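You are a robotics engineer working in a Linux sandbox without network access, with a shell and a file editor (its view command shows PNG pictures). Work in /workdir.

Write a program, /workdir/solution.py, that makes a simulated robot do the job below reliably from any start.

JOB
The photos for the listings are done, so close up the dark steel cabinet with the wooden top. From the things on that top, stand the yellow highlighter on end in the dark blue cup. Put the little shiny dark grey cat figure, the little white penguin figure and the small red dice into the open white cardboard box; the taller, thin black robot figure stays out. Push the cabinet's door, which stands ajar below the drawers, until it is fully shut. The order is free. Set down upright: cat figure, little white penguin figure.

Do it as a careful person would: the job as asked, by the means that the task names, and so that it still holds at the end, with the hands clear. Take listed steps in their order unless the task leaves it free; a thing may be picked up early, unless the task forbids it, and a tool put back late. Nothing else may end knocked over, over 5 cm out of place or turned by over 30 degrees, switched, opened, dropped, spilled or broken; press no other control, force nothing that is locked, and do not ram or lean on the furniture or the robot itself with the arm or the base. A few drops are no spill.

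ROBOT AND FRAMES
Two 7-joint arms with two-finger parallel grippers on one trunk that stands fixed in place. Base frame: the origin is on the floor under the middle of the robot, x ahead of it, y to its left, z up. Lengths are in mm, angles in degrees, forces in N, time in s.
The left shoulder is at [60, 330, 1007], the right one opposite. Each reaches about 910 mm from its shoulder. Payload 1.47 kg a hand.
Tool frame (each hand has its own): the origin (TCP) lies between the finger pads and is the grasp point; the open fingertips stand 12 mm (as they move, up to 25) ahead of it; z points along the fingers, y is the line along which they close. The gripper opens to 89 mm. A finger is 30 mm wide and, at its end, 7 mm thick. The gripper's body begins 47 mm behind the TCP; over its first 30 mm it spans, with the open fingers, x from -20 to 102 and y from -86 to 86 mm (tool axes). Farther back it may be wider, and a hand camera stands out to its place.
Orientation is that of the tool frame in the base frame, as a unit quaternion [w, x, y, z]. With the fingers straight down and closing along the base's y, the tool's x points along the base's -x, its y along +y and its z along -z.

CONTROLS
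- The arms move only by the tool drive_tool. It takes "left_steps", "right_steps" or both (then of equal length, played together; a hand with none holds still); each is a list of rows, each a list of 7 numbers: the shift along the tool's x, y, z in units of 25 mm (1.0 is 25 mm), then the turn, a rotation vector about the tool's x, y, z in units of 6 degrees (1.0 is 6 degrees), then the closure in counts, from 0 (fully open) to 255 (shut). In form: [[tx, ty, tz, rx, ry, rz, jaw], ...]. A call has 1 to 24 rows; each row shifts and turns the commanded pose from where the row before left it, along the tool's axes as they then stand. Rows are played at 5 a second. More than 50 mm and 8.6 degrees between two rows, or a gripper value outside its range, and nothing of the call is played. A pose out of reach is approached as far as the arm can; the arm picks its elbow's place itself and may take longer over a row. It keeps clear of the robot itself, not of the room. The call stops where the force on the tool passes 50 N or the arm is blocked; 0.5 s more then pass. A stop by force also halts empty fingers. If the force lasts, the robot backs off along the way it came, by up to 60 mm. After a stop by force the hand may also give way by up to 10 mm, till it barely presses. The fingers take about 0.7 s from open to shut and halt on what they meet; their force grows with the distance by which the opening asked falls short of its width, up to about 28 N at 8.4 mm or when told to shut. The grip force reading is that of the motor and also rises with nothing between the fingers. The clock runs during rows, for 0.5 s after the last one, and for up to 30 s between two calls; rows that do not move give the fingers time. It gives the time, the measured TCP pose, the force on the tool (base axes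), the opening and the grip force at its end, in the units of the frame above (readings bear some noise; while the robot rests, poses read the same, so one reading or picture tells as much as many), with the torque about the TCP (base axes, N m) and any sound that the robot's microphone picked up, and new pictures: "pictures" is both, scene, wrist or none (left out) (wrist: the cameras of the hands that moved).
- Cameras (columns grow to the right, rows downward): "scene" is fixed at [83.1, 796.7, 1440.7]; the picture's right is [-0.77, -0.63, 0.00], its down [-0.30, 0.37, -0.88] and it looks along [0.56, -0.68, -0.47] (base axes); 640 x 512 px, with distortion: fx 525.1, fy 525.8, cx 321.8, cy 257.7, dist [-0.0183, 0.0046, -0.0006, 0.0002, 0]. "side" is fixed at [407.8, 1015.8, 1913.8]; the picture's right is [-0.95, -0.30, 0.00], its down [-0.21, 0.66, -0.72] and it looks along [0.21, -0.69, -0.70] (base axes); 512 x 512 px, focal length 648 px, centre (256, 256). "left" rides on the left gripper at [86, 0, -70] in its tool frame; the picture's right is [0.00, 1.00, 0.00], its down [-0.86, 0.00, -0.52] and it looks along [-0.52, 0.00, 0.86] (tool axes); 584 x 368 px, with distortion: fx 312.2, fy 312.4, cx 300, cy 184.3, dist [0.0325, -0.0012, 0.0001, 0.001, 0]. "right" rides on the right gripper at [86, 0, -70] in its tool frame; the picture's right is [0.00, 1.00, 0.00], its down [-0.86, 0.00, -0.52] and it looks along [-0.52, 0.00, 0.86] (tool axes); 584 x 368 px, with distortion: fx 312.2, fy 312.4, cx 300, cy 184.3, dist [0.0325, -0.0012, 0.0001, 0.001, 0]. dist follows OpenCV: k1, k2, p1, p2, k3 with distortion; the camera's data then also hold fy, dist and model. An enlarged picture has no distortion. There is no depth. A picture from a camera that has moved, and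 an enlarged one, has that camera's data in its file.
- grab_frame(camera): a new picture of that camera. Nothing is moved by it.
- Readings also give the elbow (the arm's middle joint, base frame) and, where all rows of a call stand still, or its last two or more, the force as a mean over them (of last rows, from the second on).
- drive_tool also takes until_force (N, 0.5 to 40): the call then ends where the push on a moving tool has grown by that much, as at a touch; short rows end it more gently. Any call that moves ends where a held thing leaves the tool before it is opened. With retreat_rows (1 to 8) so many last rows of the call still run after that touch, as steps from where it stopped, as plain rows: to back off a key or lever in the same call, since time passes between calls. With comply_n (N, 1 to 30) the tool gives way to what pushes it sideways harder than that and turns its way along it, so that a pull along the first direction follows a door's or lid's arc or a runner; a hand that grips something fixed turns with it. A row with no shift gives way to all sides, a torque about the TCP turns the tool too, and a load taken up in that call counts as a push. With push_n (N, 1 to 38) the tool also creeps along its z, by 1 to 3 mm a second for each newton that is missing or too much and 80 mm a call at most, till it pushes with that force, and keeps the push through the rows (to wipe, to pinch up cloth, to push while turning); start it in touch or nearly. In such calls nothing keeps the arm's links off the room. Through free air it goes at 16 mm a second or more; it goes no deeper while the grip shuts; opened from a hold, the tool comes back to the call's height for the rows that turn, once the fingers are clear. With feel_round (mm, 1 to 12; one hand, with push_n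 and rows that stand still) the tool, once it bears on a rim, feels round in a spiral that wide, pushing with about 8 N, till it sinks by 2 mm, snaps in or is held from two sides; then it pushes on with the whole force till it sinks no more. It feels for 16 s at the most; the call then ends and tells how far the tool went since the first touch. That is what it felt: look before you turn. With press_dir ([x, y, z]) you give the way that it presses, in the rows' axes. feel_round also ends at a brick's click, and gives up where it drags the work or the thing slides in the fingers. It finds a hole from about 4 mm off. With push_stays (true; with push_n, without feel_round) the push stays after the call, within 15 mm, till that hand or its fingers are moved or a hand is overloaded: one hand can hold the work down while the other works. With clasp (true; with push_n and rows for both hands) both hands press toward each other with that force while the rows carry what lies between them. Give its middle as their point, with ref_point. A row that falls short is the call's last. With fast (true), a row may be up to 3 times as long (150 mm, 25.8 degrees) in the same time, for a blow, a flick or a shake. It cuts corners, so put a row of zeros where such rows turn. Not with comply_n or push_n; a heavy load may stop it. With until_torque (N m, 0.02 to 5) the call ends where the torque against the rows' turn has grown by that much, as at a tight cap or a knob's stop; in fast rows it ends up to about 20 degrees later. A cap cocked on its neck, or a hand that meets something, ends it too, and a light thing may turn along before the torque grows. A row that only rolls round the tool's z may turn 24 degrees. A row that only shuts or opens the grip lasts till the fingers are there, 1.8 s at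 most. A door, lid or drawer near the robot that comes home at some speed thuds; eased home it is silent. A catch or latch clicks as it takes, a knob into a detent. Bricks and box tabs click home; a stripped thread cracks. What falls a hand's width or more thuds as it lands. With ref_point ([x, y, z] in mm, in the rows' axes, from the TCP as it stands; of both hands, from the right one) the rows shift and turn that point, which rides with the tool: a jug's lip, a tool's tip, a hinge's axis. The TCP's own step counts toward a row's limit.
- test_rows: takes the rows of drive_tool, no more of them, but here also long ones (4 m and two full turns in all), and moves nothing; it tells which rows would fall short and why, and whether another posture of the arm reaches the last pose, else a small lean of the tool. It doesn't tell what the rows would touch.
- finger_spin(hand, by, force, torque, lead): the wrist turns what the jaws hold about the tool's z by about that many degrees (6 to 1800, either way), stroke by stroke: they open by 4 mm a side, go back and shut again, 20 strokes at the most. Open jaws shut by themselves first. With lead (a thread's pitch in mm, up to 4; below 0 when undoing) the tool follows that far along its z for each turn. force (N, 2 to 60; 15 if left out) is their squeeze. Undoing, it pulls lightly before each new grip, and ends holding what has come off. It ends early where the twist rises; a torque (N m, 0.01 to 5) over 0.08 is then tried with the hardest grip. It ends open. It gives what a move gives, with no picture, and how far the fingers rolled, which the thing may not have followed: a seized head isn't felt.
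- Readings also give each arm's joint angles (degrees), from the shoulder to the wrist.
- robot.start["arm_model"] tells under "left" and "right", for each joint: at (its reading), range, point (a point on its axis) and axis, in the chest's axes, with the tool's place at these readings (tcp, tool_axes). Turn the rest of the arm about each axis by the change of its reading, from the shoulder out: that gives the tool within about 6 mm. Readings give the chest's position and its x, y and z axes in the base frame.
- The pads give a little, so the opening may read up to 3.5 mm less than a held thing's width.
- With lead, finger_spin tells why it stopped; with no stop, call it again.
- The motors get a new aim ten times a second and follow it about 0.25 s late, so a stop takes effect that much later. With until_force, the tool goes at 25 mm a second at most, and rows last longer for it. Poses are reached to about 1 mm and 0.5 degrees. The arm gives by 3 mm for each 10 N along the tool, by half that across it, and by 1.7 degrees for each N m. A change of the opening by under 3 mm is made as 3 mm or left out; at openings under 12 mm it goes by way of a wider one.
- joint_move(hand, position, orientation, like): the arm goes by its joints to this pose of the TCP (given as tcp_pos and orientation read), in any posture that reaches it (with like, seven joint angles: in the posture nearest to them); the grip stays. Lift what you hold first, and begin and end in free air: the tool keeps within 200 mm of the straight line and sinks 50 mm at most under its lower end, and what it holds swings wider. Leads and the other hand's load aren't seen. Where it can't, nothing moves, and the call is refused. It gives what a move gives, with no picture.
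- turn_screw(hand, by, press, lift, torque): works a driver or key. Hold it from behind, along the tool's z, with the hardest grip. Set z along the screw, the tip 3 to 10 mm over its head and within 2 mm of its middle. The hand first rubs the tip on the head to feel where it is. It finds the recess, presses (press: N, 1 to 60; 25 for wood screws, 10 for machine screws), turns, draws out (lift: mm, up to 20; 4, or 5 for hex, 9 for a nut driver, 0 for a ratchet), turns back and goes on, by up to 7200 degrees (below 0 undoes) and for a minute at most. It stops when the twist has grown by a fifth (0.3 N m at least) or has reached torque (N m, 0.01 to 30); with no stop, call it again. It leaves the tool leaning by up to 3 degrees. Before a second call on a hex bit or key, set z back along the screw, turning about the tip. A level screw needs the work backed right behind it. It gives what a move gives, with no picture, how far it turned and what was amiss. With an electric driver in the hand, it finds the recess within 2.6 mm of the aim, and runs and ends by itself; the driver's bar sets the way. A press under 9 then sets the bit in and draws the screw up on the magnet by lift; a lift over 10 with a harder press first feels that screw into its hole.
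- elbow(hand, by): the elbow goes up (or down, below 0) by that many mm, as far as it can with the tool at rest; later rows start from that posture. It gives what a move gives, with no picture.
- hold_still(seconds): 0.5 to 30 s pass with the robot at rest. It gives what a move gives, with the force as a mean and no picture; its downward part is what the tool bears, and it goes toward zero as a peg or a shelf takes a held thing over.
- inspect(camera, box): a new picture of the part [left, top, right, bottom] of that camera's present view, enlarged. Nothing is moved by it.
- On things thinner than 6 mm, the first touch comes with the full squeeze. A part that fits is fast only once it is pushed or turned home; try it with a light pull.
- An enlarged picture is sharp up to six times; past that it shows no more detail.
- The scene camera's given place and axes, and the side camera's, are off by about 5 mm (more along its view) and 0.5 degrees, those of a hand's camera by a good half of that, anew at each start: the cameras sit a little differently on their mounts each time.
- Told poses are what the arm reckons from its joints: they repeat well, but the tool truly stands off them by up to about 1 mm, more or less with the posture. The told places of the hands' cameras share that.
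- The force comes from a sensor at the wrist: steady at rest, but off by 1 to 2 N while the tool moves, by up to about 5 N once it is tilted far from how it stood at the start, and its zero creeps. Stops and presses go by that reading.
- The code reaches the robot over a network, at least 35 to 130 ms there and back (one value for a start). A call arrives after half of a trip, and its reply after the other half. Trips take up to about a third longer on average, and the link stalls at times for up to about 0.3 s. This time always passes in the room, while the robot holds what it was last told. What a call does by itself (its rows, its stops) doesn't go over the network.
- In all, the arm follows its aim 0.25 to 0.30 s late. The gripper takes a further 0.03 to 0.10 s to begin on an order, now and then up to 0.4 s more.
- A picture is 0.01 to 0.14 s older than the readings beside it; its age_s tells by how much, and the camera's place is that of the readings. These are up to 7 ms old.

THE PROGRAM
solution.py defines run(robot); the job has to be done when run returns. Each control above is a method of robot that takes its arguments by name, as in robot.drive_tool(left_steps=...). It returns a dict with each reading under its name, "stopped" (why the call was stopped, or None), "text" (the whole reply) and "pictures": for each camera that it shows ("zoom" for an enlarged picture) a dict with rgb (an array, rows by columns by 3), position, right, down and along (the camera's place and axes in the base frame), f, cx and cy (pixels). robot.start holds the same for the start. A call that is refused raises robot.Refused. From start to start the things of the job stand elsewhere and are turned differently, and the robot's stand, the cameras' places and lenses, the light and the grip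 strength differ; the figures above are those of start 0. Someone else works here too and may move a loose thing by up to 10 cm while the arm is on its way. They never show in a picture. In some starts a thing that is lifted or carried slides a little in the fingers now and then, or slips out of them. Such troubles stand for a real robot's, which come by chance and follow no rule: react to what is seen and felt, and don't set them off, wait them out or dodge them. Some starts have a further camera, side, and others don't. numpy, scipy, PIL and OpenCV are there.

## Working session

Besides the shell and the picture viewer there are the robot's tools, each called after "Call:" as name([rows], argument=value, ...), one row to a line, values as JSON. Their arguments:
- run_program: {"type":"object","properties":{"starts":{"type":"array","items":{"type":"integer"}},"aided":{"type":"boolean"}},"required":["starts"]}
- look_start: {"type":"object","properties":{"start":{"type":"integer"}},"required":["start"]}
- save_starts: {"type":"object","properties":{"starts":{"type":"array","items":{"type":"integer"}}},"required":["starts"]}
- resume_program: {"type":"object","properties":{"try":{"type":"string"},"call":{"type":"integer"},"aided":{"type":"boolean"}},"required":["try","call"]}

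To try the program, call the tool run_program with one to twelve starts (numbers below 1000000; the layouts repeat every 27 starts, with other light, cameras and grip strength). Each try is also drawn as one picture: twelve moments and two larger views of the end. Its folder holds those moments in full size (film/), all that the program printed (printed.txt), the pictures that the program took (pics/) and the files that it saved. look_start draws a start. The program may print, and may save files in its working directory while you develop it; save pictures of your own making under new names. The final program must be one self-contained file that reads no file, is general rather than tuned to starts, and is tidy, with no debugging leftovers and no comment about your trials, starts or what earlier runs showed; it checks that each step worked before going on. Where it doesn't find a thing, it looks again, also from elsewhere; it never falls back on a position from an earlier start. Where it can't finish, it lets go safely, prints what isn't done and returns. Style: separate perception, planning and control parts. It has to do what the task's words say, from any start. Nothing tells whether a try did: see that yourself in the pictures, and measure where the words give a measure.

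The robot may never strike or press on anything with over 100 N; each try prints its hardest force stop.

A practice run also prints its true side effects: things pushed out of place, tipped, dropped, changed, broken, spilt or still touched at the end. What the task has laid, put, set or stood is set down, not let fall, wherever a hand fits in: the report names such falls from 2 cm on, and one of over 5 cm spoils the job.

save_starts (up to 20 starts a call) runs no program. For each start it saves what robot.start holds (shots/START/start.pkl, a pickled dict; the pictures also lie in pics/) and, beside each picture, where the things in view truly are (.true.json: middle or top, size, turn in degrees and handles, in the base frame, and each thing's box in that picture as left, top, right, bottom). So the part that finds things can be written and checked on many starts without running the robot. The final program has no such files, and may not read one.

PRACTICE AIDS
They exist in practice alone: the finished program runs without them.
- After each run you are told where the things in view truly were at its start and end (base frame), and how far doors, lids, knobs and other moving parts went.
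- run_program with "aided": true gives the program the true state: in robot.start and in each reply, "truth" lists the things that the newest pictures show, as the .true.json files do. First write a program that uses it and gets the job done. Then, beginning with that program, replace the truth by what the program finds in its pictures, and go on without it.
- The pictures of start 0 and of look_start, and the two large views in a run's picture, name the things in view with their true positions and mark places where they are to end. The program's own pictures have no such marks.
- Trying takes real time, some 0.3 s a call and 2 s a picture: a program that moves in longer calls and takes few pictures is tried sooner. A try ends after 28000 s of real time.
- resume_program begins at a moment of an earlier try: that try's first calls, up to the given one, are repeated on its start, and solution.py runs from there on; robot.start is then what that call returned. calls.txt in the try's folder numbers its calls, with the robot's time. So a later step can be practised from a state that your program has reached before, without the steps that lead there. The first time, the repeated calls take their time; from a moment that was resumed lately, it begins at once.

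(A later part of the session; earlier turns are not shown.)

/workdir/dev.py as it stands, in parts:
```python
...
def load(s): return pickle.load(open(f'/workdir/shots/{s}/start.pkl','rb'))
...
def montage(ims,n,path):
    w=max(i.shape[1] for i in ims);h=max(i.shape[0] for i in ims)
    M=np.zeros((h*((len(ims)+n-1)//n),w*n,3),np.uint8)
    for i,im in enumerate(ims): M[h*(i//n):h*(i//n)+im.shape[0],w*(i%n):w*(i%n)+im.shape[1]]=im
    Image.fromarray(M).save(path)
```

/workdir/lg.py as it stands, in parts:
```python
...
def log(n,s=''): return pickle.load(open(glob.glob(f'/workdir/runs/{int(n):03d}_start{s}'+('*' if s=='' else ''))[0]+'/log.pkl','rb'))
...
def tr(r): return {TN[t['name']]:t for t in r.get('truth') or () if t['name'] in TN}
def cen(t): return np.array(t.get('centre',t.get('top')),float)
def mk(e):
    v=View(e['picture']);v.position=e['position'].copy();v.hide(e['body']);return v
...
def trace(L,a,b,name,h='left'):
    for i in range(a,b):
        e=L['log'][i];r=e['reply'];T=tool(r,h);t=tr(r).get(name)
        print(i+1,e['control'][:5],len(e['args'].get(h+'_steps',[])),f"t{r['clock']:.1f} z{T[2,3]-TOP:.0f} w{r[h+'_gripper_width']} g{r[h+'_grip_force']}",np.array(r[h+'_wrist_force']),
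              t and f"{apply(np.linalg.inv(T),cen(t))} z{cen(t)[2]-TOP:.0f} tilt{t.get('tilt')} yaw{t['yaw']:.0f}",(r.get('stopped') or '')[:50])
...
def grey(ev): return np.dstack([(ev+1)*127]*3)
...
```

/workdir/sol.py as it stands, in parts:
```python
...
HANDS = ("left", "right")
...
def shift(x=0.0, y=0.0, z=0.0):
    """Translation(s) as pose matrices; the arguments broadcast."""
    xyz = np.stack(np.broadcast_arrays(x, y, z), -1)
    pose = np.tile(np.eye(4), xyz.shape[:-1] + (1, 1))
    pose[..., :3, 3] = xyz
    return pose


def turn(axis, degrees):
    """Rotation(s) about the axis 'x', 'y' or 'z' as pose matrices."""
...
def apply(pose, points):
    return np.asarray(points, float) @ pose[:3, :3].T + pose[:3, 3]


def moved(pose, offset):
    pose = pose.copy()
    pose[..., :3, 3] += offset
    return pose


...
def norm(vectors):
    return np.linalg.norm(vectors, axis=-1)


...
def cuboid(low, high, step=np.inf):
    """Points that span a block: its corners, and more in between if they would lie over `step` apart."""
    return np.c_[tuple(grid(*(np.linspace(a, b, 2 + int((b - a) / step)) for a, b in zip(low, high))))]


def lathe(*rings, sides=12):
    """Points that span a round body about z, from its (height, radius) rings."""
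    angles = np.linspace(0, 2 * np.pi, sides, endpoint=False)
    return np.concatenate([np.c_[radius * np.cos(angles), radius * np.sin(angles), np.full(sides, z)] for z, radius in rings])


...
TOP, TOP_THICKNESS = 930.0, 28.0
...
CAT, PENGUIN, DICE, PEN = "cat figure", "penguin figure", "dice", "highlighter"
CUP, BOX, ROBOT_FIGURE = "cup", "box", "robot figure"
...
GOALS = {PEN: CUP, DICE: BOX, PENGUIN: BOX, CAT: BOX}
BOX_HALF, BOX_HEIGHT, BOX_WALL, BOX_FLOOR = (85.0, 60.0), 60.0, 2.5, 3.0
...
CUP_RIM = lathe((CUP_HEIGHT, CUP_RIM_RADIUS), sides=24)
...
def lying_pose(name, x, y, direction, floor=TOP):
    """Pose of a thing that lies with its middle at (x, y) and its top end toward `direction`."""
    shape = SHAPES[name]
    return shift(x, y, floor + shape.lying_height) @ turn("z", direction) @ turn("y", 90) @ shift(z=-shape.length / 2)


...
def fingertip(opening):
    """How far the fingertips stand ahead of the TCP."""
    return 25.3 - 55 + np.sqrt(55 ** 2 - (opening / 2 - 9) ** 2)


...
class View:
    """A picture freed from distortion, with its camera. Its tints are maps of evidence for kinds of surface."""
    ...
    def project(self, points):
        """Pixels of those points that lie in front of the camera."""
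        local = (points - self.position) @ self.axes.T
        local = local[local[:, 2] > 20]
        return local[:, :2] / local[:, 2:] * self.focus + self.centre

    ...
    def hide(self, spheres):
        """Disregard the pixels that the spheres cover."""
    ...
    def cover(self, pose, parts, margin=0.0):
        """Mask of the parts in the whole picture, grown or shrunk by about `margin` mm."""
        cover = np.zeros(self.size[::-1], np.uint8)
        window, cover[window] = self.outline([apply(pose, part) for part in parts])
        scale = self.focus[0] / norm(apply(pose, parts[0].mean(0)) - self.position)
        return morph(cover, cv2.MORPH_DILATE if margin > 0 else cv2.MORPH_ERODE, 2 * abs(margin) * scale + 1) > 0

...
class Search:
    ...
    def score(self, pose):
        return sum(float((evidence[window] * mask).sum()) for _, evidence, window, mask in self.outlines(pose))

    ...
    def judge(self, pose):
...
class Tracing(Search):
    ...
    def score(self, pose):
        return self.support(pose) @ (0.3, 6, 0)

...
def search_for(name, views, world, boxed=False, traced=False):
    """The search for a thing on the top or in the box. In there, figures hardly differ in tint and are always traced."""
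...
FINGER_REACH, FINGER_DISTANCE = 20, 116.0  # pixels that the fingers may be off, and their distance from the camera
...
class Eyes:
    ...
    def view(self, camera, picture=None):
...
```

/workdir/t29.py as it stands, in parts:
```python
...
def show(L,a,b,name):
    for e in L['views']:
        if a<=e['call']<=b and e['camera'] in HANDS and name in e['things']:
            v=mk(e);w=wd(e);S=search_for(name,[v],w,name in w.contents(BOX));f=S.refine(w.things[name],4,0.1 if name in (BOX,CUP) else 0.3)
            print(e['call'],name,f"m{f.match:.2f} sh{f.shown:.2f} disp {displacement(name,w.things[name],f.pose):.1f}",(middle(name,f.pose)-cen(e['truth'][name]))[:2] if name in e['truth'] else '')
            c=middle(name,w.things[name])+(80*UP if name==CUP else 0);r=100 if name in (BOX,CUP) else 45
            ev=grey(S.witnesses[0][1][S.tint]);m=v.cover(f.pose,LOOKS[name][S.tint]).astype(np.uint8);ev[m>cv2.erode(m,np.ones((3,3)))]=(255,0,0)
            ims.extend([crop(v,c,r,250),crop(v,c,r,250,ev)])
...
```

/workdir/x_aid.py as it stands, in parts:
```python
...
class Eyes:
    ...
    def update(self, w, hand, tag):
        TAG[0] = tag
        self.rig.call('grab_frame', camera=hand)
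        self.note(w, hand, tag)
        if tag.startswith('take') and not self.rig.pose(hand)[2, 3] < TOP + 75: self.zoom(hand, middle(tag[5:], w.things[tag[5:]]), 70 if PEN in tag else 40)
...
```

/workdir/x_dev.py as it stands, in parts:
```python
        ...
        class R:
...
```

View /workdir/v/a.png

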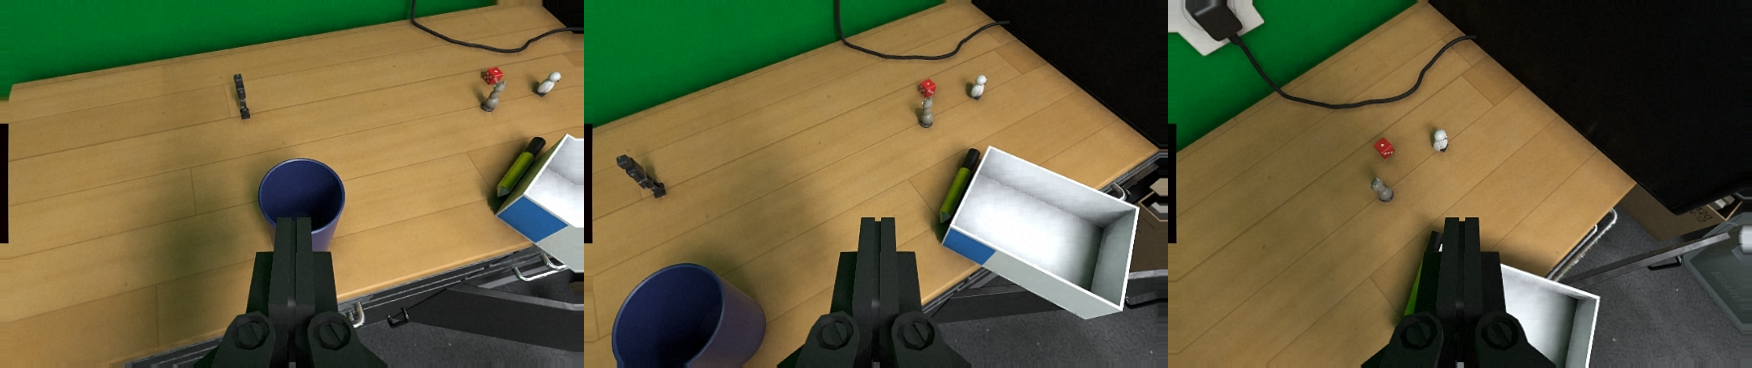

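```bash
cd /workdir && cat > t33.py <<'E'
from lg import *
import sys,os
tot=0
for f in sorted(glob.glob('runs/*/log.pkl')):
    run=f.split('/')[1]
    if int(run[:3])<int(sys.argv[1]): continue
    try: L=pickle.load(open(f,'rb'))['log']
    except Exception as e: continue
    carries=0;ev=[]
    for h in HANDS:
        held=None;T={}
        for i,e in enumerate(L):
            r=e['reply'];T0=dict(T);T.update(tr(r))
            if h+'_tcp_pos' not in r: continue
            w=r[h+'_gripper_width'];g=r[h+'_grip_force'];p=np.array(r[h+'_tcp_pos'])
            st=e['args'].get(h+'_steps')
            if held is None and st and st[-1][6]==255 and w>8 and len(st)<3:
                ns=[n for n in GOALS if n in T and norm(cen(T[n])-p)<70]
                if ns: n=min(ns,key=lambda n:norm(cen(T[n])-p));held=dict(n=n,t=r['clock'],p=p,d=0,p0=cen(T[n]));carries+=1
            elif held:
                held['d']+=norm(p-held['p']);held['p']=p
                if 'left the tool' in (r.get('stopped') or '') or w<4:
                    n=held['n'];T2=dict(T)
                    for e2 in L[i:i+25]: T2.update(tr(e2['reply']))
                    c=cen(T2[n])
                    ev.append(f"   {n[:4]} {e.get('tag','')[:6]} {e['control'][:5]} +{r['clock']-held['t']:.0f}s d{held['d']:.0f} z{p[2]-TOP:.0f} landed {norm((c-p)[:2]):.0f} from tcp, z{c[2]-TOP:.0f} tilt{T2[n].get('tilt')} inbox {BOX in T2 and bool(np.all(np.abs(apply(np.linalg.inv(shift(*cen(T2[BOX]))@turn('z',T2[BOX]['yaw'])),c)[:2])<BOX_HALF))}");held=None
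                elif st and st[-1][6]<255: held=None
    print(run,carries,'carries');tot+=carries
    for x in ev: print(x)
E
python3 t33.py 0
```

```text
007_start0 5 carries
   high lifted joint +5s d177 z158 landed 117 from tcp, z106 tilt138 inbox False
008_start1 4 carries
008_start13 3 carries
008_start16 5 carries
   cat  take c drive +2s d70 z102 landed 62 from tcp, z9 tilt92 inbox False
   cat  lifted joint +5s d101 z94 landed 91 from tcp, z9 tilt92 inbox False
008_start2 4 carries
   cat  take c drive +3s d74 z107 landed 101 from tcp, z6 tilt100 inbox False
008_start6 6 carries
   high take h drive +2s d49 z74 landed 349 from tcp, z8 tilt10 inbox False
   high take h drive +2s d62 z92 landed 40 from tcp, z7 tilt14 inbox False
008_start8 2 carries
009_start11 6 carries
   high pick drive +3s d77 z102 landed 229 from tcp, z-923 tilt166 inbox False
009_start19 5 carries
   peng pick drive +2s d39 z90 landed 32 from tcp, z8 tilt92 inbox False
   peng pick drive +2s d66 z96 landed 16 from tcp, z8 tilt93 inbox False
009_start3 4 carries
012_start19 0 carries
013_start19 1 carries
014_start16 19 carries
   cat   drive +5s d60 z113 landed 49 from tcp, z9 tilt92 inbox False
   peng  drive +9s d114 z59 landed 31 from tcp, z8 tilt94 inbox False
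014_start2 4 carries
   cat   drive +9s d92 z83 landed 47 from tcp, z7 tilt100 inbox False
014_start3 36 carries
015_start11 4 carries
015_start19 7 carries
   peng pick drive +1s d34 z85 landed 34 from tcp, z8 tilt94 inbox False
015_start2 4 carries
016_start27 4 carries
016_start33 4 carries
016_start40 5 carries
016_start44 4 carries
016_start48 5 carries
016_start51 4 carries
017_start58 4 carries
017_start59 5 carries
   high set_do joint +7s d156 z171 landed 104 from tcp, z86 tilt90 inbox False
   dice set_do drive +27s d727 z84 landed 3 from tcp, z12 tilt0 inbox True
017_start61 6 carries
   cat  pick drive +1s d33 z90 landed 26 from tcp, z9 tilt92 inbox False
017_start63 4 carries
017_start64 4 carries
017_start66 4 carries
017_start68 5 carries
017_start69 6 carries
   high pick drive +2s d46 z76 landed 31 from tcp, z7 tilt14 inbox False
   high set_do joint +6s d268 z174 landed 102 from tcp, z10 tilt54 inbox False
```

```bash
cd /workdir && cat t21.py; for r in 015 016 017; do python3 t21.py $r; done 2>&1 | cut -c1-200 | head -120
```

```text
from lg import *
# in-hand drift of held things in the aided runs
for d in sorted(glob.glob('runs/'+__import__('sys').argv[1]+'_*')):
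    L=pickle.load(open(d+'/log.pkl','rb'));held={}
    for i,e in enumerate(L['log']):
        r=e['reply']
        for n,t in tr(r).items():
            if n in (CUP,BOX): continue
            for h in HANDS:
                T=tool(r,h);p=apply(np.linalg.inv(T),cen(t))
                if 4<r[h+'_gripper_width']<26 and r[h+'_grip_force']>10 and norm(p)<70:
                    held.setdefault((n,h),[]).append((i,p,t.get('tilt'),r[h+'_gripper_width']))
    for (n,h),rows in held.items():
        groups=[[rows[0]]]
        for a,b in zip(rows,rows[1:]):
            if b[0]-a[0]>14 or norm(a[1]-b[1])>25: groups.append([])
            groups[-1].append(b)
        for g in groups:
            if len(g)>4 and (max(norm(x[1]-g[0][1]) for x in g)>2.5 or n in FIGURES and max(x[2] for x in g[:1]+g[-1:])>4): print(d[5:],n[:4],h[0],g[0][0],g[-1][0],len(g),g[0][1],'max drift',max((x[1]-g[0][1] for x in g),key=norm),'tilts',g[0][2],g[-1][2])
015_start11 dice r 99 109 11 [-10.   -2.5  20.5] max drift [-2.9  1.   3.4] tilts 0 2
015_start19 peng l 232 239 8 [-1.6 -0.1 31.4] max drift [ 0.8 -0.7  0.4] tilts 94 3
015_start19 peng r 192 198 7 [13.8  0.9 17.8] max drift [-0.3 -0.8  0.1] tilts 94 94
015_start19 cat  l 315 326 12 [-23.2   2.3  23.6] max drift [-1.7 -1.3  0.7] tilts 0 6
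015_start2 peng l 138 149 12 [-2.1 -0.3 10. ] max drift [-0.6 -0.1  0.4] tilts 4 5
015_start2 dice l 83 94 12 [-0.4  0.  16.5] max drift [-1.5 -0.3  3.3] tilts 0 0
016_start27 high l 30 49 20 [ 6.9 -0.2 49.7] max drift [-2.5 -0.1 -0.3] tilts 7 78
016_start44 high l 31 45 15 [-7.3  2.4 37.3] max drift [-0.9  1.9 -1.8] tilts 15 67
016_start48 peng l 154 165 12 [-20.3  -0.2  25.9] max drift [ 0.6 -0.9  0.2] tilts 5 5
016_start51 peng l 128 143 16 [-17.6   0.1  27.2] max drift [-1.4  1.6  0.5] tilts 2 6
017_start59 dice l 95 116 22 [-0.2  0.6 16.7] max drift [-1.5 -0.1  5.5] tilts 0 3
017_start61 cat  l 198 206 9 [-3.3  1.2 29.4] max drift [ 1.1  1.7 -0.7] tilts 91 2
017_start64 high r 40 83 44 [ 1.  -2.8 42.5] max drift [-9.2  0.2  0.9] tilts 4 88
017_start64 peng r 179 193 15 [-18.6  -1.4  27.4] max drift [2.2 1.7 0.6] tilts 0 1
017_start64 cat  l 235 247 13 [-16.8   2.8  23.8] max drift [-2.  -0.2 -1.2] tilts 1 5
017_start66 high r 41 61 21 [ 1.6 -3.4 41.4] max drift [-2.5  0.2  1.2] tilts 15 78
017_start69 high r 83 91 9 [-18.8   0.9  17.1] max drift [1.5 2.1 0.6] tilts 70 70
017_start69 peng r 344 390 47 [-4.8 -1.1 12.8] max drift [-1.9  1.9 -0.5] tilts 0 2
```

```bash
cd /workdir && python3 - <<'E'
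from lg import *
L=log(17,59)
trace(L,93,120,DICE)
L=log(17,64)
print();trace(L,39,86,PEN,'right')
E
```

```text
94 grab_ 0 t123.9 z35 w46.1 g0.1 [ 0.5  0.  -0.4] [ 0.3  0.9 26.4] z9 tilt0 yaw97 
95 drive 3 t125.3 z26 w46.1 g0.0 [ 0.3  0.1 -0.1] [-0.1  1.  17.5] z9 tilt0 yaw97 
96 drive 1 t126.5 z27 w19.1 g23.0 [ 0.   0.1 -0.1] [-0.2  0.6 16.7] z10 tilt0 yaw98 
97 drive 10 t129.2 z101 w19.1 g23.2 [ 0.5  0.3 -0.3] [-0.4  1.2 16.8] z84 tilt1 yaw98 
98 joint 0 t131.8 z148 w19.1 g22.5 [0.2 0.3 0.3] [-0.2  0.4 16.9] z131 tilt2 yaw96 
99 joint 0 t133.7 z104 w18.8 g23.1 [ 0.3 -0.2 -0.7] [-0.2  0.2 19.5] z85 tilt3 yaw95 
100 drive 1 t134.5 z103 w18.8 g22.9 [ 0.1 -0.2 -0.4] [-0.4  0.2 20.2] z83 tilt3 yaw95 
101 grab_ 0 t134.5 z103 w18.8 g22.9 [ 0.1 -0.2 -0.4] [-0.4  0.2 20.2] z83 tilt3 yaw95 
102 drive 6 t137.3 z75 w18.8 g23.8 [0.2 0.  0. ] [ 0.2  0.6 19.9] z55 tilt2 yaw95 
103 grab_ 0 t137.3 z75 w18.8 g23.8 [0.2 0.  0. ] [ 0.2  0.6 19.9] z55 tilt2 yaw95 
104 drive 5 t139.2 z52 w18.8 g23.0 [0.2 0.3 0. ] [ 0.   0.6 19.8] z32 tilt1 yaw95 
105 grab_ 0 t139.2 z52 w18.8 g23.0 [0.2 0.3 0. ] [ 0.   0.6 19.8] z32 tilt1 yaw95 
106 drive 7 t141.4 z104 w18.8 g22.9 [ 0.4  0.2 -0.4] [ 0.2  0.8 19.5] z84 tilt3 yaw95 
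107 grab_ 0 t141.4 z104 w18.8 g22.9 [ 0.4  0.2 -0.4] [ 0.2  0.8 19.5] z84 tilt3 yaw95 
108 grab_ 0 t141.4 z104 w18.8 g22.9 [ 0.4  0.2 -0.4] [ 0.2  0.8 19.5] z84 tilt3 yaw95 
109 joint 0 t143.0 z147 w18.8 g22.3 [-0.2  0.  -0.5] [-1.   1.  19.8] z128 tilt16 yaw117 
110 joint 0 t144.2 z176 w18.8 g22.9 [ 0.4 -0.2 -0.7] [-1.2  0.8 19.9] z158 tilt29 yaw138 
111 joint 0 t145.5 z184 w18.8 g22.8 [ 0.4 -0.3 -0.2] [-2.2  0.3 21.9] z166 tilt43 yaw155 
112 grab_ 0 t145.5 z184 w18.8 g22.8 [ 0.4 -0.3 -0.2] [-2.2  0.3 21.9] z166 tilt43 yaw155 
113 joint 0 t148.4 z176 w18.8 g22.7 [ 0.3  0.  -0.1] [-2.4  0.5 21.9] z156 tilt30 yaw137 
114 joint 0 t149.7 z149 w18.8 g23.2 [0.6 0.  0.2] [-1.9  0.6 21.9] z127 tilt17 yaw117 
115 joint 0 t151.0 z104 w18.8 g22.3 [ 0.1  0.  -0.2] [-1.7  0.2 22.1] z82 tilt3 yaw95 
116 drive 1 t151.8 z103 w18.8 g22.5 [0.5 0.5 0. ] [-1.7  0.6 22.2] z81 tilt3 yaw95 
117 grab_ 0 t151.8 z103 w18.8 g22.5 [0.5 0.5 0. ] [-1.7  0.6 22.2] z81 tilt3 yaw95 
118 drive 6 t153.2 z84 w0.0 g18.5 [ 0.2  0.2 -0.5] [-1.8 -0.5 72.2] z12 tilt0 yaw95 stopped in row 5 (left hand): the held thing left 
119 drive 3 t154.4 z104 w0.0 g19.3 [ 0.4  0.1 -0.2] [-4.5  1.  92.4] z12 tilt0 yaw95 
120 joint 0 t156.6 z208 w0.0 g18.8 [ 0.2 -0.1  0. ] [ 29.8  51.8 204.7] z12 tilt0 yaw95 

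40 drive 3 t47.8 z28 w42.0 g0.0 [-0.8 -1.9  0.1] [ -1.  -13.   39.2] z7 tilt14 yaw72 
41 drive 1 t49.0 z28 w16.0 g28.0 [ 0.5 -2.   2.7] [ 1.  -2.8 42.5] z8 tilt4 yaw51 
42 drive 14 t52.4 z100 w16.0 g27.7 [-0.7 -2.1 -0.2] [ 0.6 -2.7 42.6] z79 tilt4 yaw51 
43 joint 0 t54.0 z123 w16.0 g27.9 [-1.  -1.8  0. ] [ 1.4 -3.5 42.9] z103 tilt12 yaw46 
44 joint 0 t55.3 z144 w16.0 g27.9 [-1.2 -1.5  0. ] [ 1.4 -3.1 43. ] z124 tilt28 yaw41 
45 joint 0 t56.7 z163 w16.0 g27.7 [-0.9 -1.7  0.1] [ 0.9 -3.6 42.6] z142 tilt43 yaw37 
46 joint 0 t58.0 z179 w16.0 g28.2 [-1.  -1.5 -0.1] [ 0.4 -4.  42.8] z157 tilt58 yaw35 
47 joint 0 t59.2 z193 w16.0 g27.5 [-1.2 -1.4  0. ] [-1.3 -4.9 43.4] z170 tilt72 yaw34 
48 joint 0 t60.6 z207 w16.0 g28.0 [-1.  -1.3  0.1] [-2.4 -4.5 43.2] z182 tilt83 yaw31 
49 joint 0 t62.0 z220 w16.0 g27.9 [-1.  -1.3  0. ] [-2.  -4.  43.7] z192 tilt91 yaw28 
50 joint 0 t63.3 z231 w16.0 g27.5 [-1.  -1.4 -0.2] [-3.  -3.8 42.7] z202 tilt97 yaw25 
51 joint 0 t64.5 z228 w16.0 g27.5 [-1.1 -1.2  0.3] [-2.8 -3.5 42.8] z196 tilt97 yaw21 
52 joint 0 t65.7 z224 w16.0 g27.8 [-1.  -0.9 -0.3] [-3.  -2.7 42.6] z190 tilt95 yaw13 
53 drive 1 t66.5 z225 w16.0 g28.2 [-0.8 -0.9 -0.2] [-3.6 -2.9 42.9] z191 tilt95 yaw16 
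54 grab_ 0 t66.5 z225 w16.0 g28.2 [-0.8 -0.9 -0.2] [-3.6 -2.9 42.9] z191 tilt95 yaw16 
55 joint 0 t68.0 z222 w16.0 g28.5 [-0.8 -1.1 -0.1] [-2.8 -3.9 43. ] z188 tilt86 yaw0 
56 joint 0 t69.3 z221 w16.0 g27.9 [-1.  -0.9 -0.1] [-2.7 -3.7 43.1] z186 tilt71 yaw4 
57 joint 0 t70.6 z220 w16.0 g27.9 [-0.5 -1.5 -0.2] [-2.  -3.5 43.1] z184 tilt55 yaw13 
58 joint 0 t71.9 z219 w16.0 g27.8 [-0.5 -1.2  0. ] [-1.4 -3.9 43. ] z182 tilt42 yaw25 
59 joint 0 t73.2 z219 w16.0 g28.2 [-0.6 -1.1 -0.1] [-0.1 -3.8 43.6] z181 tilt36 yaw38 
60 joint 0 t74.5 z220 w16.0 g27.7 [-0.7 -1.3  0.1] [-0.7 -2.6 42.8] z181 tilt43 yaw51 
61 joint 0 t75.9 z218 w16.0 g27.8 [-0.3 -1.3  0. ] [-0.6 -2.  42.7] z180 tilt57 yaw63 
62 joint 0 t77.2 z220 w16.0 g28.2 [-0.5 -1.2  0. ] [-0.6 -1.8 43.4] z181 tilt72 yaw73 
63 joint 0 t78.6 z220 w16.0 g27.5 [-0.4 -1.5  0. ] [-1.4 -1.  42.9] z183 tilt86 yaw80 
64 joint 0 t80.0 z222 w16.0 g28.4 [-0.3 -1.5  0. ] [-2.2 -1.5 43. ] z185 tilt94 yaw73 
65 drive 1 t80.7 z221 w16.0 g27.9 [-0.3 -1.5 -0.1] [-2.  -1.2 42.9] z185 tilt94 yaw73 
66 grab_ 0 t80.7 z221 w16.0 g27.9 [-0.3 -1.5 -0.1] [-2.  -1.2 42.9] z185 tilt94 yaw73 
67 joint 0 t82.2 z220 w16.0 g28.0 [-0.2 -1.2  0. ] [-1.  -1.2 43.1] z182 tilt87 yaw75 
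68 joint 0 t83.5 z220 w16.0 g28.0 [-0.3 -1.4 -0.1] [-0.4 -2.3 43. ] z181 tilt74 yaw70 
69 joint 0 t84.8 z219 w16.0 g27.9 [-0.3 -1.5  0.1] [-2.5 -2.6 43.7] z179 tilt63 yaw56 
70 joint 0 t86.2 z219 w16.0 g27.7 [-0.2 -1.3  0.3] [-2.3 -3.3 43.1] z179 tilt49 yaw47 
71 joint 0 t87.5 z219 w16.0 g27.8 [-0.5 -1.   0.1] [-2.5 -3.6 43.2] z180 tilt42 yaw36 
72 joint 0 t88.8 z219 w16.0 g27.9 [-0.4 -1.2 -0.2] [-3.7 -4.2 42.9] z181 tilt46 yaw25 
73 joint 0 t90.1 z220 w16.0 g27.7 [-0.9 -0.7 -0.2] [-3.6 -3.9 43.7] z182 tilt59 yaw16 
74 joint 0 t91.4 z220 w16.0 g28.2 [-0.7 -1.1 -0.1] [-7.4 -4.2 43.4] z184 tilt76 yaw14 
75 joint 0 t92.7 z221 w16.0 g27.9 [-0.7 -1.1  0.2] [-7.2 -3.5 44. ] z186 tilt91 yaw15 
76 joint 0 t94.0 z222 w16.0 g27.6 [-0.8 -1.1  0. ] [-7.2 -3.  43.6] z188 tilt101 yaw32 
77 drive 1 t94.8 z222 w16.0 g27.9 [-0.7 -1.1 -0.1] [-7.4 -2.4 43.3] z188 tilt101 yaw32 
78 grab_ 0 t94.8 z222 w16.0 g27.9 [-0.7 -1.1 -0.1] [-7.4 -2.4 43.3] z188 tilt101 yaw32 
79 drive 10 t97.4 z175 w16.0 g28.8 [-0.7 -0.4  0.1] [-7.4 -2.8 43.9] z136 tilt93 yaw22 
80 grab_ 0 t97.4 z175 w16.0 g28.8 [-0.7 -0.4  0.1] [-7.4 -2.8 43.9] z136 tilt93 yaw22 
81 drive 8 t99.7 z138 w16.0 g28.1 [-0.4 -0.4  0.1] [-8.2 -2.6 43.5] z98 tilt89 yaw-60 
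82 grab_ 0 t99.7 z138 w16.0 g28.1 [-0.4 -0.4  0.1] [-8.2 -2.6 43.5] z98 tilt89 yaw-60 
83 drive 24 t105.2 z109 w16.0 g27.7 [-0.8 -0.5  0.2] [-7.2 -2.8 43.5] z69 tilt88 yaw-93 
84 drive 9 t107.5 z99 w16.0 g27.7 [-0.6 -0.3  0.2] [-7.6 -2.6 43.5] z59 tilt88 yaw-105 
85 drive 1 t108.5 z99 w25.6 g0.1 [-0.7 -0.3  0.1] [-4.9  1.2 49. ] z53 tilt90 yaw-13 
86 drive 15 t112.1 z222 w25.6 g0.2 [-0.4 -0.9  0.3] [ 60.   28.2 158.6] z51 tilt92 yaw-5 
```

```bash
cd /workdir && grep -E " X " runs/01[567]_start*/notes.txt | grep -v start69 | cut -c6-150; cat t29.py
```

```text
015_start11/notes.txt:58 #34 set_down X the cup is not where it was
015_start19/notes.txt:151 #102 pick X the penguin figure is not in the hand
015_start19/notes.txt:188 #135 pick X the penguin figure is not in the hand
015_start2/notes.txt:82 #55 pick X the dice is not where it was
016_start33/notes.txt:46 #17 pick X the highlighter is a little off
016_start44/notes.txt:81 #51 pick X the dice is not where it was
017_start59/notes.txt:52 #36 set_down X the left arm left its path: stopped (left hand): the held thing left the tool; the commanded pose is now 
017_start59/notes.txt:141 #97 set_down X the box is not where it was
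017_start59/notes.txt:154 #112 set_down X the left hand fell short by 10 mm: stopped in row 5 (left hand): the held thing left the tool; the comm
017_start61/notes.txt:210 #148 pick X the cat figure is not in the hand
017_start64/notes.txt:66 #42 set_down X the cup is a little off
017_start64/notes.txt:81 #54 set_down X the cup is a little off
017_start66/notes.txt:120 #72 pick X the dice is not where it was
from lg import *
ims=[]
def show(L,a,b,name):
    for e in L['views']:
        if a<=e['call']<=b and e['camera'] in HANDS and name in e['things']:
            v=mk(e);w=wd(e);S=search_for(name,[v],w,name in w.contents(BOX));f=S.refine(w.things[name],4,0.1 if name in (BOX,CUP) else 0.3)
            print(e['call'],name,f"m{f.match:.2f} sh{f.shown:.2f} disp {displacement(name,w.things[name],f.pose):.1f}",(middle(name,f.pose)-cen(e['truth'][name]))[:2] if name in e['truth'] else '')
            c=middle(name,w.things[name])+(80*UP if name==CUP else 0);r=100 if name in (BOX,CUP) else 45
            ev=grey(S.witnesses[0][1][S.tint]);m=v.cover(f.pose,LOOKS[name][S.tint]).astype(np.uint8);ev[m>cv2.erode(m,np.ones((3,3)))]=(255,0,0)
            ims.extend([crop(v,c,r,250),crop(v,c,r,250,ev)])
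if __name__=='__main__':
    show(log(15,2),55,60,DICE);show(log(15,11),34,45,CUP);L=log(15,19);show(L,135,149,PENGUIN);trace(L,142,149,PENGUIN);trace(L,322,329,CAT)
    dev.montage(ims,6,'v/a.png')
```

```bash
cd /workdir && python3 - <<'E'
from t29 import *
show(log(17,59),100,106,BOX);show(log(17,64),53,82,CUP)
dev.montage(ims,6,'v/a.png')
E
```

```text
101 box m0.92 sh0.76 disp 1.0 [-1.  1.]
103 box m0.86 sh0.72 disp 0.5 [-0.9  1.4]
105 box m0.65 sh0.68 disp 14.9 [-2.  -5.7]
54 cup m0.95 sh0.85 disp 11.9 [-2.6 -9.7]
66 cup m0.97 sh0.83 disp 7.1 [-7.1 -4.2]
78 cup m0.96 sh0.83 disp 6.5 [-3.  -9.2]
80 cup m0.96 sh0.53 disp 0.7 [-2.4 -8.7]
82 cup m0.97 sh0.26 disp 1.2 [-2.1 -7.6]
```

View /workdir/v/a.png

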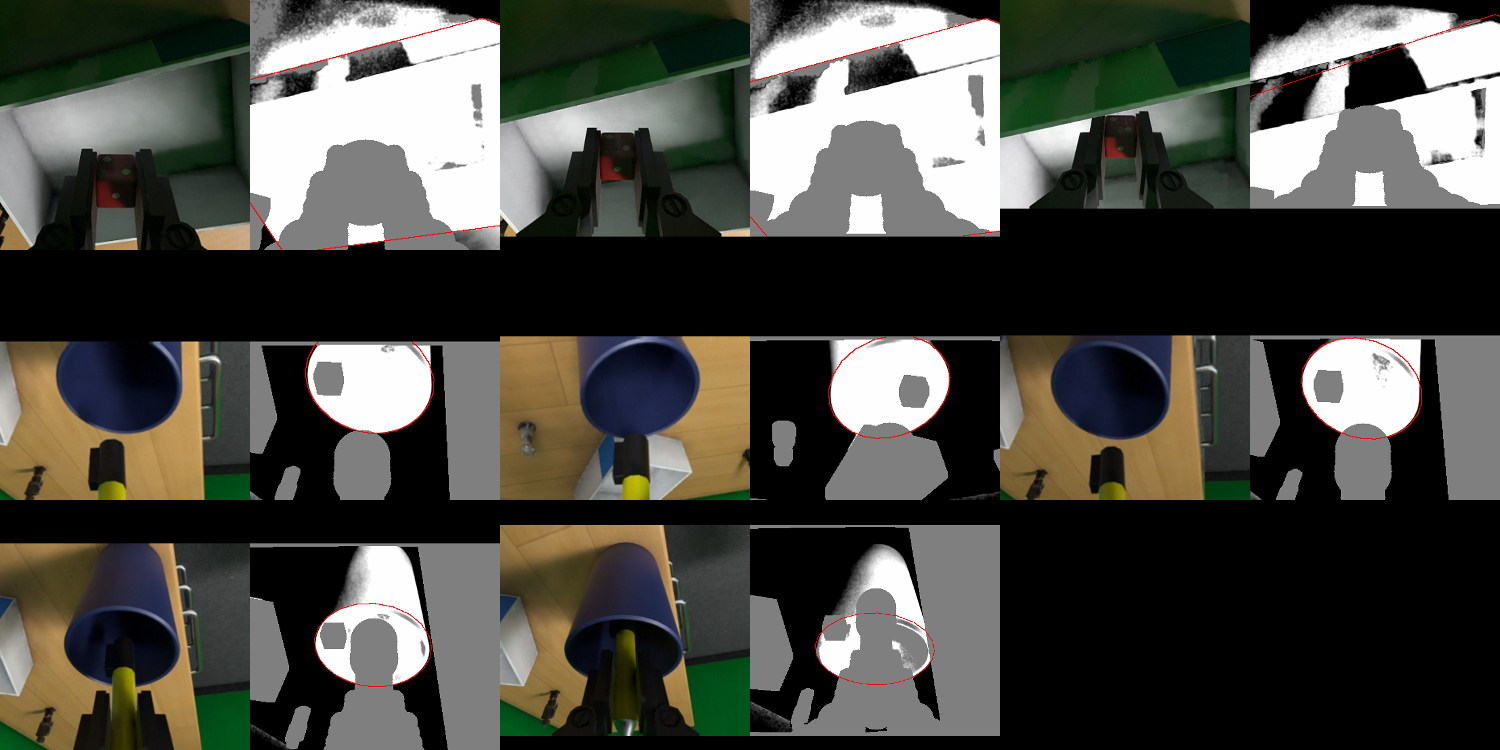

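```bash
cd /workdir && python3 - <<'E'
from lg import *
L=log(17,64)
for e in L['log']:
    if e['control']=='grab_frame' and e['args']['camera']=='right':
        print(e['reply']['truth'][:3]);break
e=[e for e in L['views'] if e['camera']=='right'][2];print({k:v for k,v in e['picture'].items() if k!='rgb'},e['position'])
es=[e for e in L['views'] if e['camera']=='right']
ims=[e['picture']['rgb'] for e in es[:6]]
cv2.imwrite('v/a.png',np.vstack([np.hstack(ims[:3]),np.hstack(ims[3:6])])[...,::-1])
E
```

```text
[{'name': 'highlighter', 'centre': [581.0, -75.0, 937.0], 'size': [99.0, 22.0, 16.0], 'yaw': 72.0, 'tilt': 14, 'foot_top_z': [927.0, 948.0]}, {'name': 'pen cup', 'top': [604.0, 71.0, 934.0], 'size': [50.0, 50.0], 'yaw': 88.0}, {'name': 'little cat figure', 'centre': [724.0, -48.0, 955.0], 'size': [23.0, 20.0, 50.0], 'yaw': -137.0, 'tilt': 0, 'foot_top_z': [930.0, 980.0]}]
{'position': array([ 546.5, -137.2, 1141.3]), 'right': array([ 0.8, -0.6,  0. ]), 'down': array([-0.6, -0.7, -0.5]), 'along': array([ 0.3,  0.4, -0.9]), 'f': 312.2, 'cx': 300.0, 'cy': 184.3, 'fy': 312.4, 'dist': array([ 0., -0.,  0.,  0.,  0.]), 'model': 'radial', 'age_s': 0.03} [ 547.3 -136.2 1142. ]
```

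View /workdir/v/a.png

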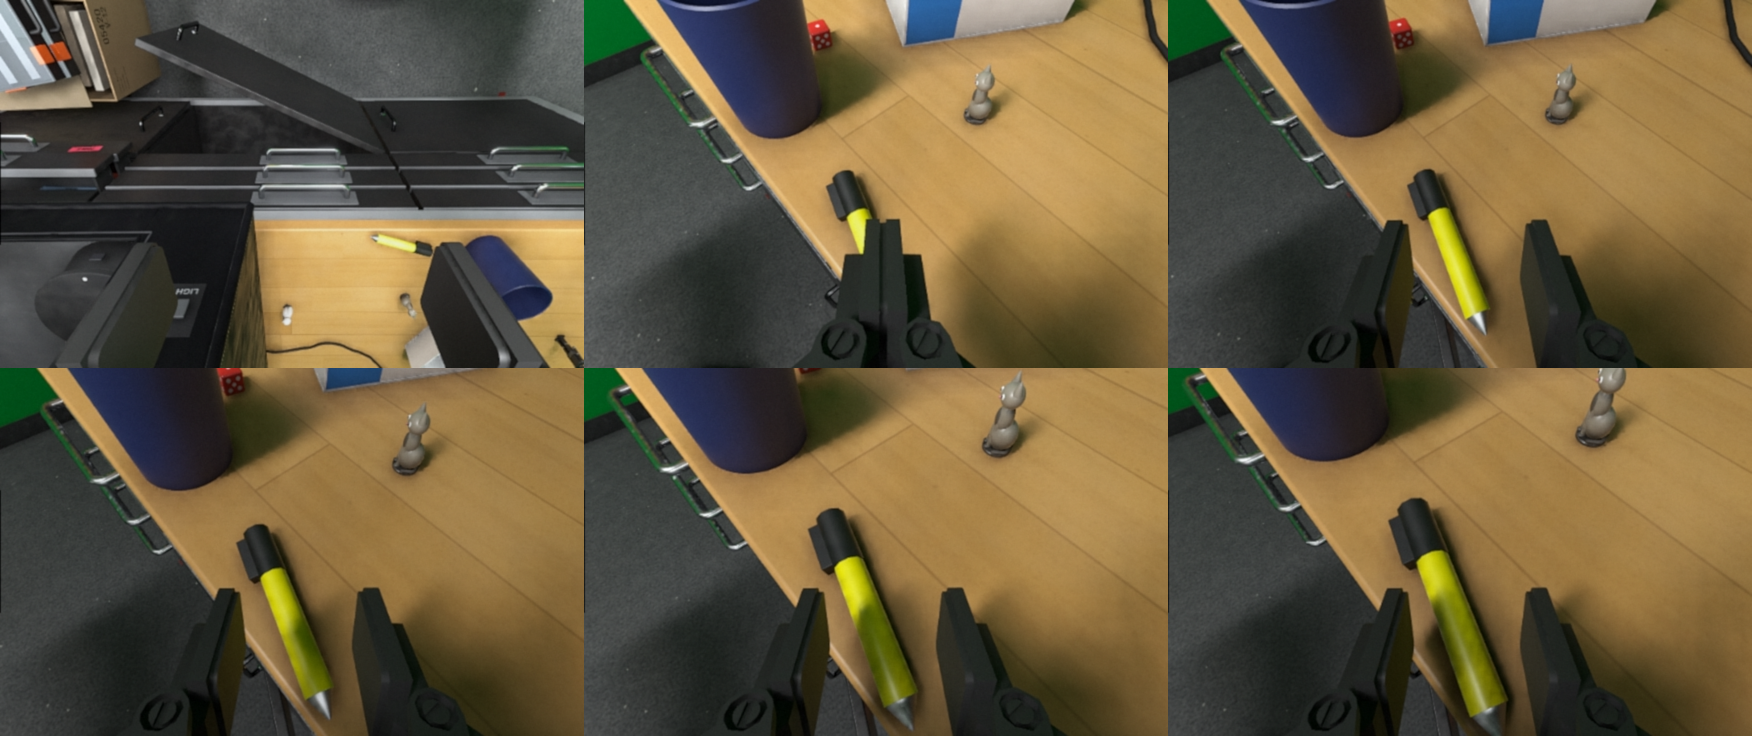

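```bash
cd /workdir && cat > t34.py <<'E'
from lg import *
import sys
DEPTHS=np.arange(-14,15,2.0)
def finger_parts(o):
    tip,half=fingertip(o),o/2
    one=[cuboid((-13.4,half,tip-30),(13.4,half+5.9,tip-0.8)),cuboid((-5,half,tip-30),(5,half+13.1,tip-9.3))]
    return one+[p*(1,-1,1) for p in one]
def votes(view,tool,o):
    out=[];grey=np.log(view.rgb.mean(2)+20);reach=FINGER_REACH
    for d in DEPTHS:
        mask=view.cover(moved(tool,-d*view.axes[2]),finger_parts(o)).astype(np.float32)
        rows,cols=np.nonzero(mask);top=rows.min()-8
        left,right=reach,view.size[0]-reach
        edges=(cv2.GaussianBlur(mask,(0,0),2)-cv2.GaussianBlur(mask,(0,0),0.8))[top:top+60,left:right]
        out.append(cv2.matchTemplate(grey[top-reach:top+60+reach],edges,cv2.TM_CCOEFF))
    return np.array(out)
def best(V):
    i,v,u=np.unravel_index(V.argmax(),V.shape);return np.array([u-FINGER_REACH,v-FINGER_REACH,DEPTHS[i]])
if __name__=='__main__':
  for d in sorted(glob.glob('runs/'+sys.argv[1]+'_*')):
    L=pickle.load(open(d+'/log.pkl','rb'))
    for h in HANDS:
        S={'start':0,'shut':0,'open':0};each=[]
        for e in L['views']:
            if e['camera']!=h: continue
            r=L['log'][e['call']-1]['reply'] if e['call'] else L['start']
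            o=r[h+'_gripper_width']
            if 1<o<35: continue
            V=votes(View(e['picture']),e['tool'],o);k='shut' if o<1 else 'start' if o>85 else 'open';S[k]=S[k]+V
            if k=='open': each.append(int(best(V)[2]))
        print(d[5:],h[0],{k:best(v).astype(int).tolist() for k,v in S.items() if np.ndim(v)},each[:16])
E
python3 t34.py '01[67]'
```

```text
016_start27 l {'start': [-3, 4, 6], 'shut': [-3, -7, 10], 'open': [-3, -9, 12]} [12, 12, 12, 12, 12, 12, 12, 12, 12, 14, 14, 12, 12, 12, 12, 14]
016_start27 r {'start': [-11, -4, 6]} []
016_start33 l {'start': [-4, -8, 6], 'shut': [-4, -1, 4], 'open': [-4, -4, 8]} [8, 8, 8, 8, 8, 8, 8, 8]
016_start33 r {'start': [10, -10, -12], 'shut': [-9, -2, 2], 'open': [-5, -5, 6]} [-2, 6, -4, 14, -14, 6, 6, 6, 6, 6]
016_start40 l {'start': [15, -9, 10], 'shut': [5, -1, 0], 'open': [4, -4, 4]} [4, 6, 6, 4, 6, 4, 4, 4, 4, 4, 4, 4, 4, 4, 4, 4]
016_start40 r {'start': [-11, -6, 14], 'shut': [-4, 4, 2], 'open': [-3, 2, 6]} [6, 6, 6, 6]
016_start44 l {'start': [3, -2, 2], 'shut': [1, 3, 0], 'open': [2, 0, 4]} [-10, 12, 6, 4, 4, 4, 4, 4, 6, 4, 6, 6, 6, 6, 4, 4]
016_start44 r {'start': [-10, -16, 10]} []
016_start48 l {'start': [-1, -3, 2], 'shut': [-2, 2, 0], 'open': [-1, 0, 4]} [2, 4, 2, 4, 4, 4, 4, 4, 4, 4, 4, 4, 4, 4, 2, 2]
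016_start48 r {'start': [-11, -7, 8], 'shut': [0, 0, -2], 'open': [1, -3, 4]} [4, 4, 4, 4]
016_start51 l {'start': [4, -3, 6], 'shut': [5, -1, 6], 'open': [5, -4, 10]} [10, 10, 10, 10, 10, 10, 10, 10, 8, 10, 10, 8, 10, 10, 14, 12]
016_start51 r {'start': [-8, -1, 12]} []
017_start58 l {'start': [5, -3, 4], 'shut': [4, 2, 0], 'open': [4, -1, 4]} [4, 6, 4, 6, 4, 4, 4, 4, 4, 4, 6, 6, 4, 4, 4, 6]
017_start58 r {'start': [-11, -16, 12]} []
017_start59 l {'start': [6, -4, 2], 'shut': [3, -2, 0], 'open': [3, -5, 4]} [6, 4, 4, 4, 4, 4, 4, 4, 4, 4, 4, 4, 4, 4, 4, 4]
017_start59 r {'start': [11, -1, 6]} []
017_start61 l {'start': [-6, -9, 2], 'shut': [-4, -3, 0], 'open': [-4, -6, 4]} [4, 4, 4, 4, 4, 4, 4, 4, 4, 4, 4, 4, 4, 4, 4, 2]
017_start61 r {'start': [-10, -5, 10]} []
017_start63 l {'start': [2, -17, 8], 'shut': [3, -9, 6], 'open': [3, -12, 10]} [10, 10, 10, 10, 10, 10, 10, 10, 8, 10, 8, 10, 10, 10, 10, 10]
017_start63 r {'start': [5, 12, 14]} []
017_start64 l {'start': [3, -13, 2], 'shut': [4, -7, -2], 'open': [4, -11, 4]} [4, 4, 4, 4, 4, 4, 4, 4]
017_start64 r {'start': [-4, 9, 4], 'shut': [0, -1, 6], 'open': [0, -8, 10]} [10, 12, 12, 10, 10, 10, 10, 10]
017_start66 l {'start': [2, -7, 8], 'shut': [2, -1, 6], 'open': [1, -3, 10]} [10, 10, 10, 10, 10, 10, 10, 10, 10, 10]
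017_start66 r {'start': [-9, -5, 14], 'shut': [3, -3, 4], 'open': [1, -6, 8]} [6, 6, 6, 8, 8, 8, 8, 12]
017_start68 l {'start': [-1, 1, 8], 'shut': [-3, 3, 6], 'open': [-3, 0, 10]} [10, 10, 10, 10, 10, 10, 10, 10, 10, 10, 10, 10, 10, 10, 10, 10]
017_start68 r {'start': [-8, -6, 14], 'shut': [2, 4, 4], 'open': [1, 3, 8]} [8, 8, 8, 8]
017_start69 l {'start': [-7, -10, 6], 'shut': [-7, -4, 4], 'open': [-7, -7, 8]} [8, 8, 8, 6, 8, 8, 8, 8, 8, 8, 8, 8, 8, 8, 8, -14]
017_start69 r {'start': [-6, -9, 12], 'shut': [5, -4, 0], 'open': [5, -7, 4]} [4, 4, 4, 4, 6, 6, 4, 6, 4, 4, 4, 6, 4, 4, 6, 6]
```

```bash
cd /workdir && cat > t35.py <<'E'
from t34 import *
def tpose(n,t):
    c=cen(t)
    if n==PEN: return lying_pose(n,c[0],c[1],t['yaw']+180) if c[2]<945 else None
    if n==DICE: return shift(c[0],c[1],c[2]-9.4)@turn('z',t['yaw']) if c[2]<941 else None
    return shift(c[0],c[1],TOP)@turn('z',t['yaw'])
for d in sorted(glob.glob('runs/'+sys.argv[1]+'_*'))[int(sys.argv[2])::2]:
    L=pickle.load(open(d+'/log.pkl','rb'))
    for h in HANDS:
        items=[];S=0;n_v=0
        for e in L['views']:
            if e['camera']!=h or not e['things'] or e['call']>260 or (d.endswith('69') and e['call']>80): continue
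            r=L['log'][e['call']-1]['reply'];o=r[h+'_gripper_width'];v=View(e['picture'])
            if 35<o<85: S=S+votes(v,e['tool'],o)
            v.hide(e['body']);w=wd(e);now=tr(r);base=(v.position.copy(),v.axes.copy())
            for n in (DICE,CUP,BOX,PEN):
                if n in now and n in w.things and tpose(n,now[n]) is not None and norm(cen(now[n])-v.position)<380:
                    s=search_for(n,[v],w);p=tpose(n,now[n]);f=s.judge(p)
                    if f.shown>0.5 and f.match>0.4: items.append((v,base,s,p,1/np.sqrt(max(f.score,100))))
        if len(items)<8 or not np.ndim(S): continue
        def cost(x):
            t=0;R=Rotation.from_rotvec(x[3:]/300).as_matrix()
            for v,(p0,a0),s,p,wt in items:
                v.position=p0+x[:3]@a0;v.axes=R@a0;t-=s.score(p)*wt
            return t+0.3*np.sum(x[3:]**2)
        x=np.zeros(6)
        for size in (3,-1.5): x=minimize(cost,x,method='Nelder-Mead',options=dict(initial_simplex=x+np.r_[np.zeros((1,6)),size*np.eye(6)],xatol=0.2,fatol=np.inf)).x
        b=best(S);print(d[5:],h[0],len(items),'true',x[:3],(np.degrees(x[3:]/300)).round(2),'fingers',-b[:2]/312*(116-b[2]),b[2],flush=True)
E
export OMP_NUM_THREADS=1; (python3 t35.py '01[67]' 0 > v/o0.txt &  python3 t35.py '01[67]' 1 > v/o1.txt; wait); cat v/o0.txt v/o1.txt
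```

```text
016_start27 l 26 true [0.3 0.5 5.6] [ 0.2 -0.3 -0.2] fingers [1. 3.] 12.0
016_start40 l 31 true [-1.2  0.9 -1.9] [-0.2  0.3  0.2] fingers [-1.4  1.4] 4.0
016_start48 l 29 true [ 2.2 -0.6 -2.5] [-0.3  0.3 -0.4] fingers [ 0.4 -0. ] 4.0
017_start58 l 22 true [-0.9 -0.3  0.3] [-0.   0.2 -0.1] fingers [-1.4  0.4] 4.0
017_start61 l 34 true [ 0.6 -0.3 -2. ] [0.3 0.2 0.1] fingers [1.4 2.2] 4.0
017_start64 l 16 true [-1.   1.5 -2.7] [0.2 0.1 0. ] fingers [-1.4  3.9] 4.0
017_start64 r 16 true [-0.1 -1.   2.8] [-0.   0.1 -0.2] fingers [-0.   2.7] 10.0
017_start68 l 22 true [ 1.1 -1.9  4. ] [ 0.2 -0.1 -0.3] fingers [ 1. -0.] 10.0
016_start33 l 11 true [0.8 0.1 2. ] [-0.1 -0.1 -0. ] fingers [1.4 1.4] 8.0
016_start33 r 10 true [ 3.4  0.1 -0.4] [ 0.2 -0.2 -0.2] fingers [1.8 1.8] 6.0
016_start44 l 37 true [-0.1 -2.3 -1.3] [ 0.3 -0.1 -0.1] fingers [-0.7 -0. ] 4.0
016_start51 l 25 true [-1.4 -1.   3. ] [ 0.2  0.1 -0.2] fingers [-1.7  1.4] 10.0
017_start59 l 46 true [-1.  -0.  -1.8] [-0.1 -0.1  0.2] fingers [-1.1  1.8] 4.0
017_start63 l 27 true [-0.7  2.8  3.3] [-0.  -0.2  0.2] fingers [-1.   4.1] 10.0
017_start66 l 20 true [-1.  -0.4  3.8] [-0.1  0.1  0.5] fingers [-0.3  1. ] 10.0
017_start66 r 17 true [-1.6 -0.6  1.6] [0.1 0.  0.2] fingers [-0.3  2.1] 8.0
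017_start69 r 15 true [-1.2  1.5 -0.4] [0.  0.1 0.3] fingers [-1.4  2.2] 4.0
```

```bash
cd /workdir && python3 - <<'E'
from lg import *
L=log(17,64);ims=[]
for e in L['views']:
    if e['call'] in (54,66,80):
        v=mk(e);c=cen(e['truth'][CUP]);print(c,e['truth'][CUP],v.position,e['things'][CUP][:3,3],v.axes[2])
        im=v.rgb.astype(np.uint8).copy()
        for pose,col in ((shift(c[0],c[1],TOP),(255,0,0)),(e['things'][CUP],(0,255,0))):
            for p in v.project(apply(pose,np.r_[CUP_RIM,lathe((0,35),sides=24)])): cv2.circle(im,tuple(int(x) for x in p),1,col,-1)
        ims.append(im)
cv2.imwrite('v/a.png',np.hstack(ims)[...,::-1])
E
```

```text
[604.  71. 985.] {'name': 'brush cup', 'centre': [604.0, 71.0, 985.0], 'size': [80.0, 78.0, 110.0], 'yaw': 88.0, 'tilt': 0, 'foot_top_z': [930.0, 1040.0]} [ 550.3  -38.5 1169.2] [604.   72.9 930. ] [ 0.3  0.8 -0.5]
[604.  71. 985.] {'name': 'brush cup', 'centre': [604.0, 71.0, 985.0], 'size': [80.0, 78.0, 110.0], 'yaw': 88.0, 'tilt': 0, 'foot_top_z': [930.0, 1040.0]} [ 483.9   38.5 1170.7] [601.4  61.3 930. ] [ 0.9  0.1 -0.5]
[604.  71. 985.] {'name': 'brush cup', 'centre': [604.0, 71.0, 985.0], 'size': [80.0, 78.0, 110.0], 'yaw': 88.0, 'tilt': 0, 'foot_top_z': [930.0, 1040.0]} [ 560.8  -36.2 1141.7] [601.   61.8 930. ] [ 0.3  0.7 -0.6]
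```

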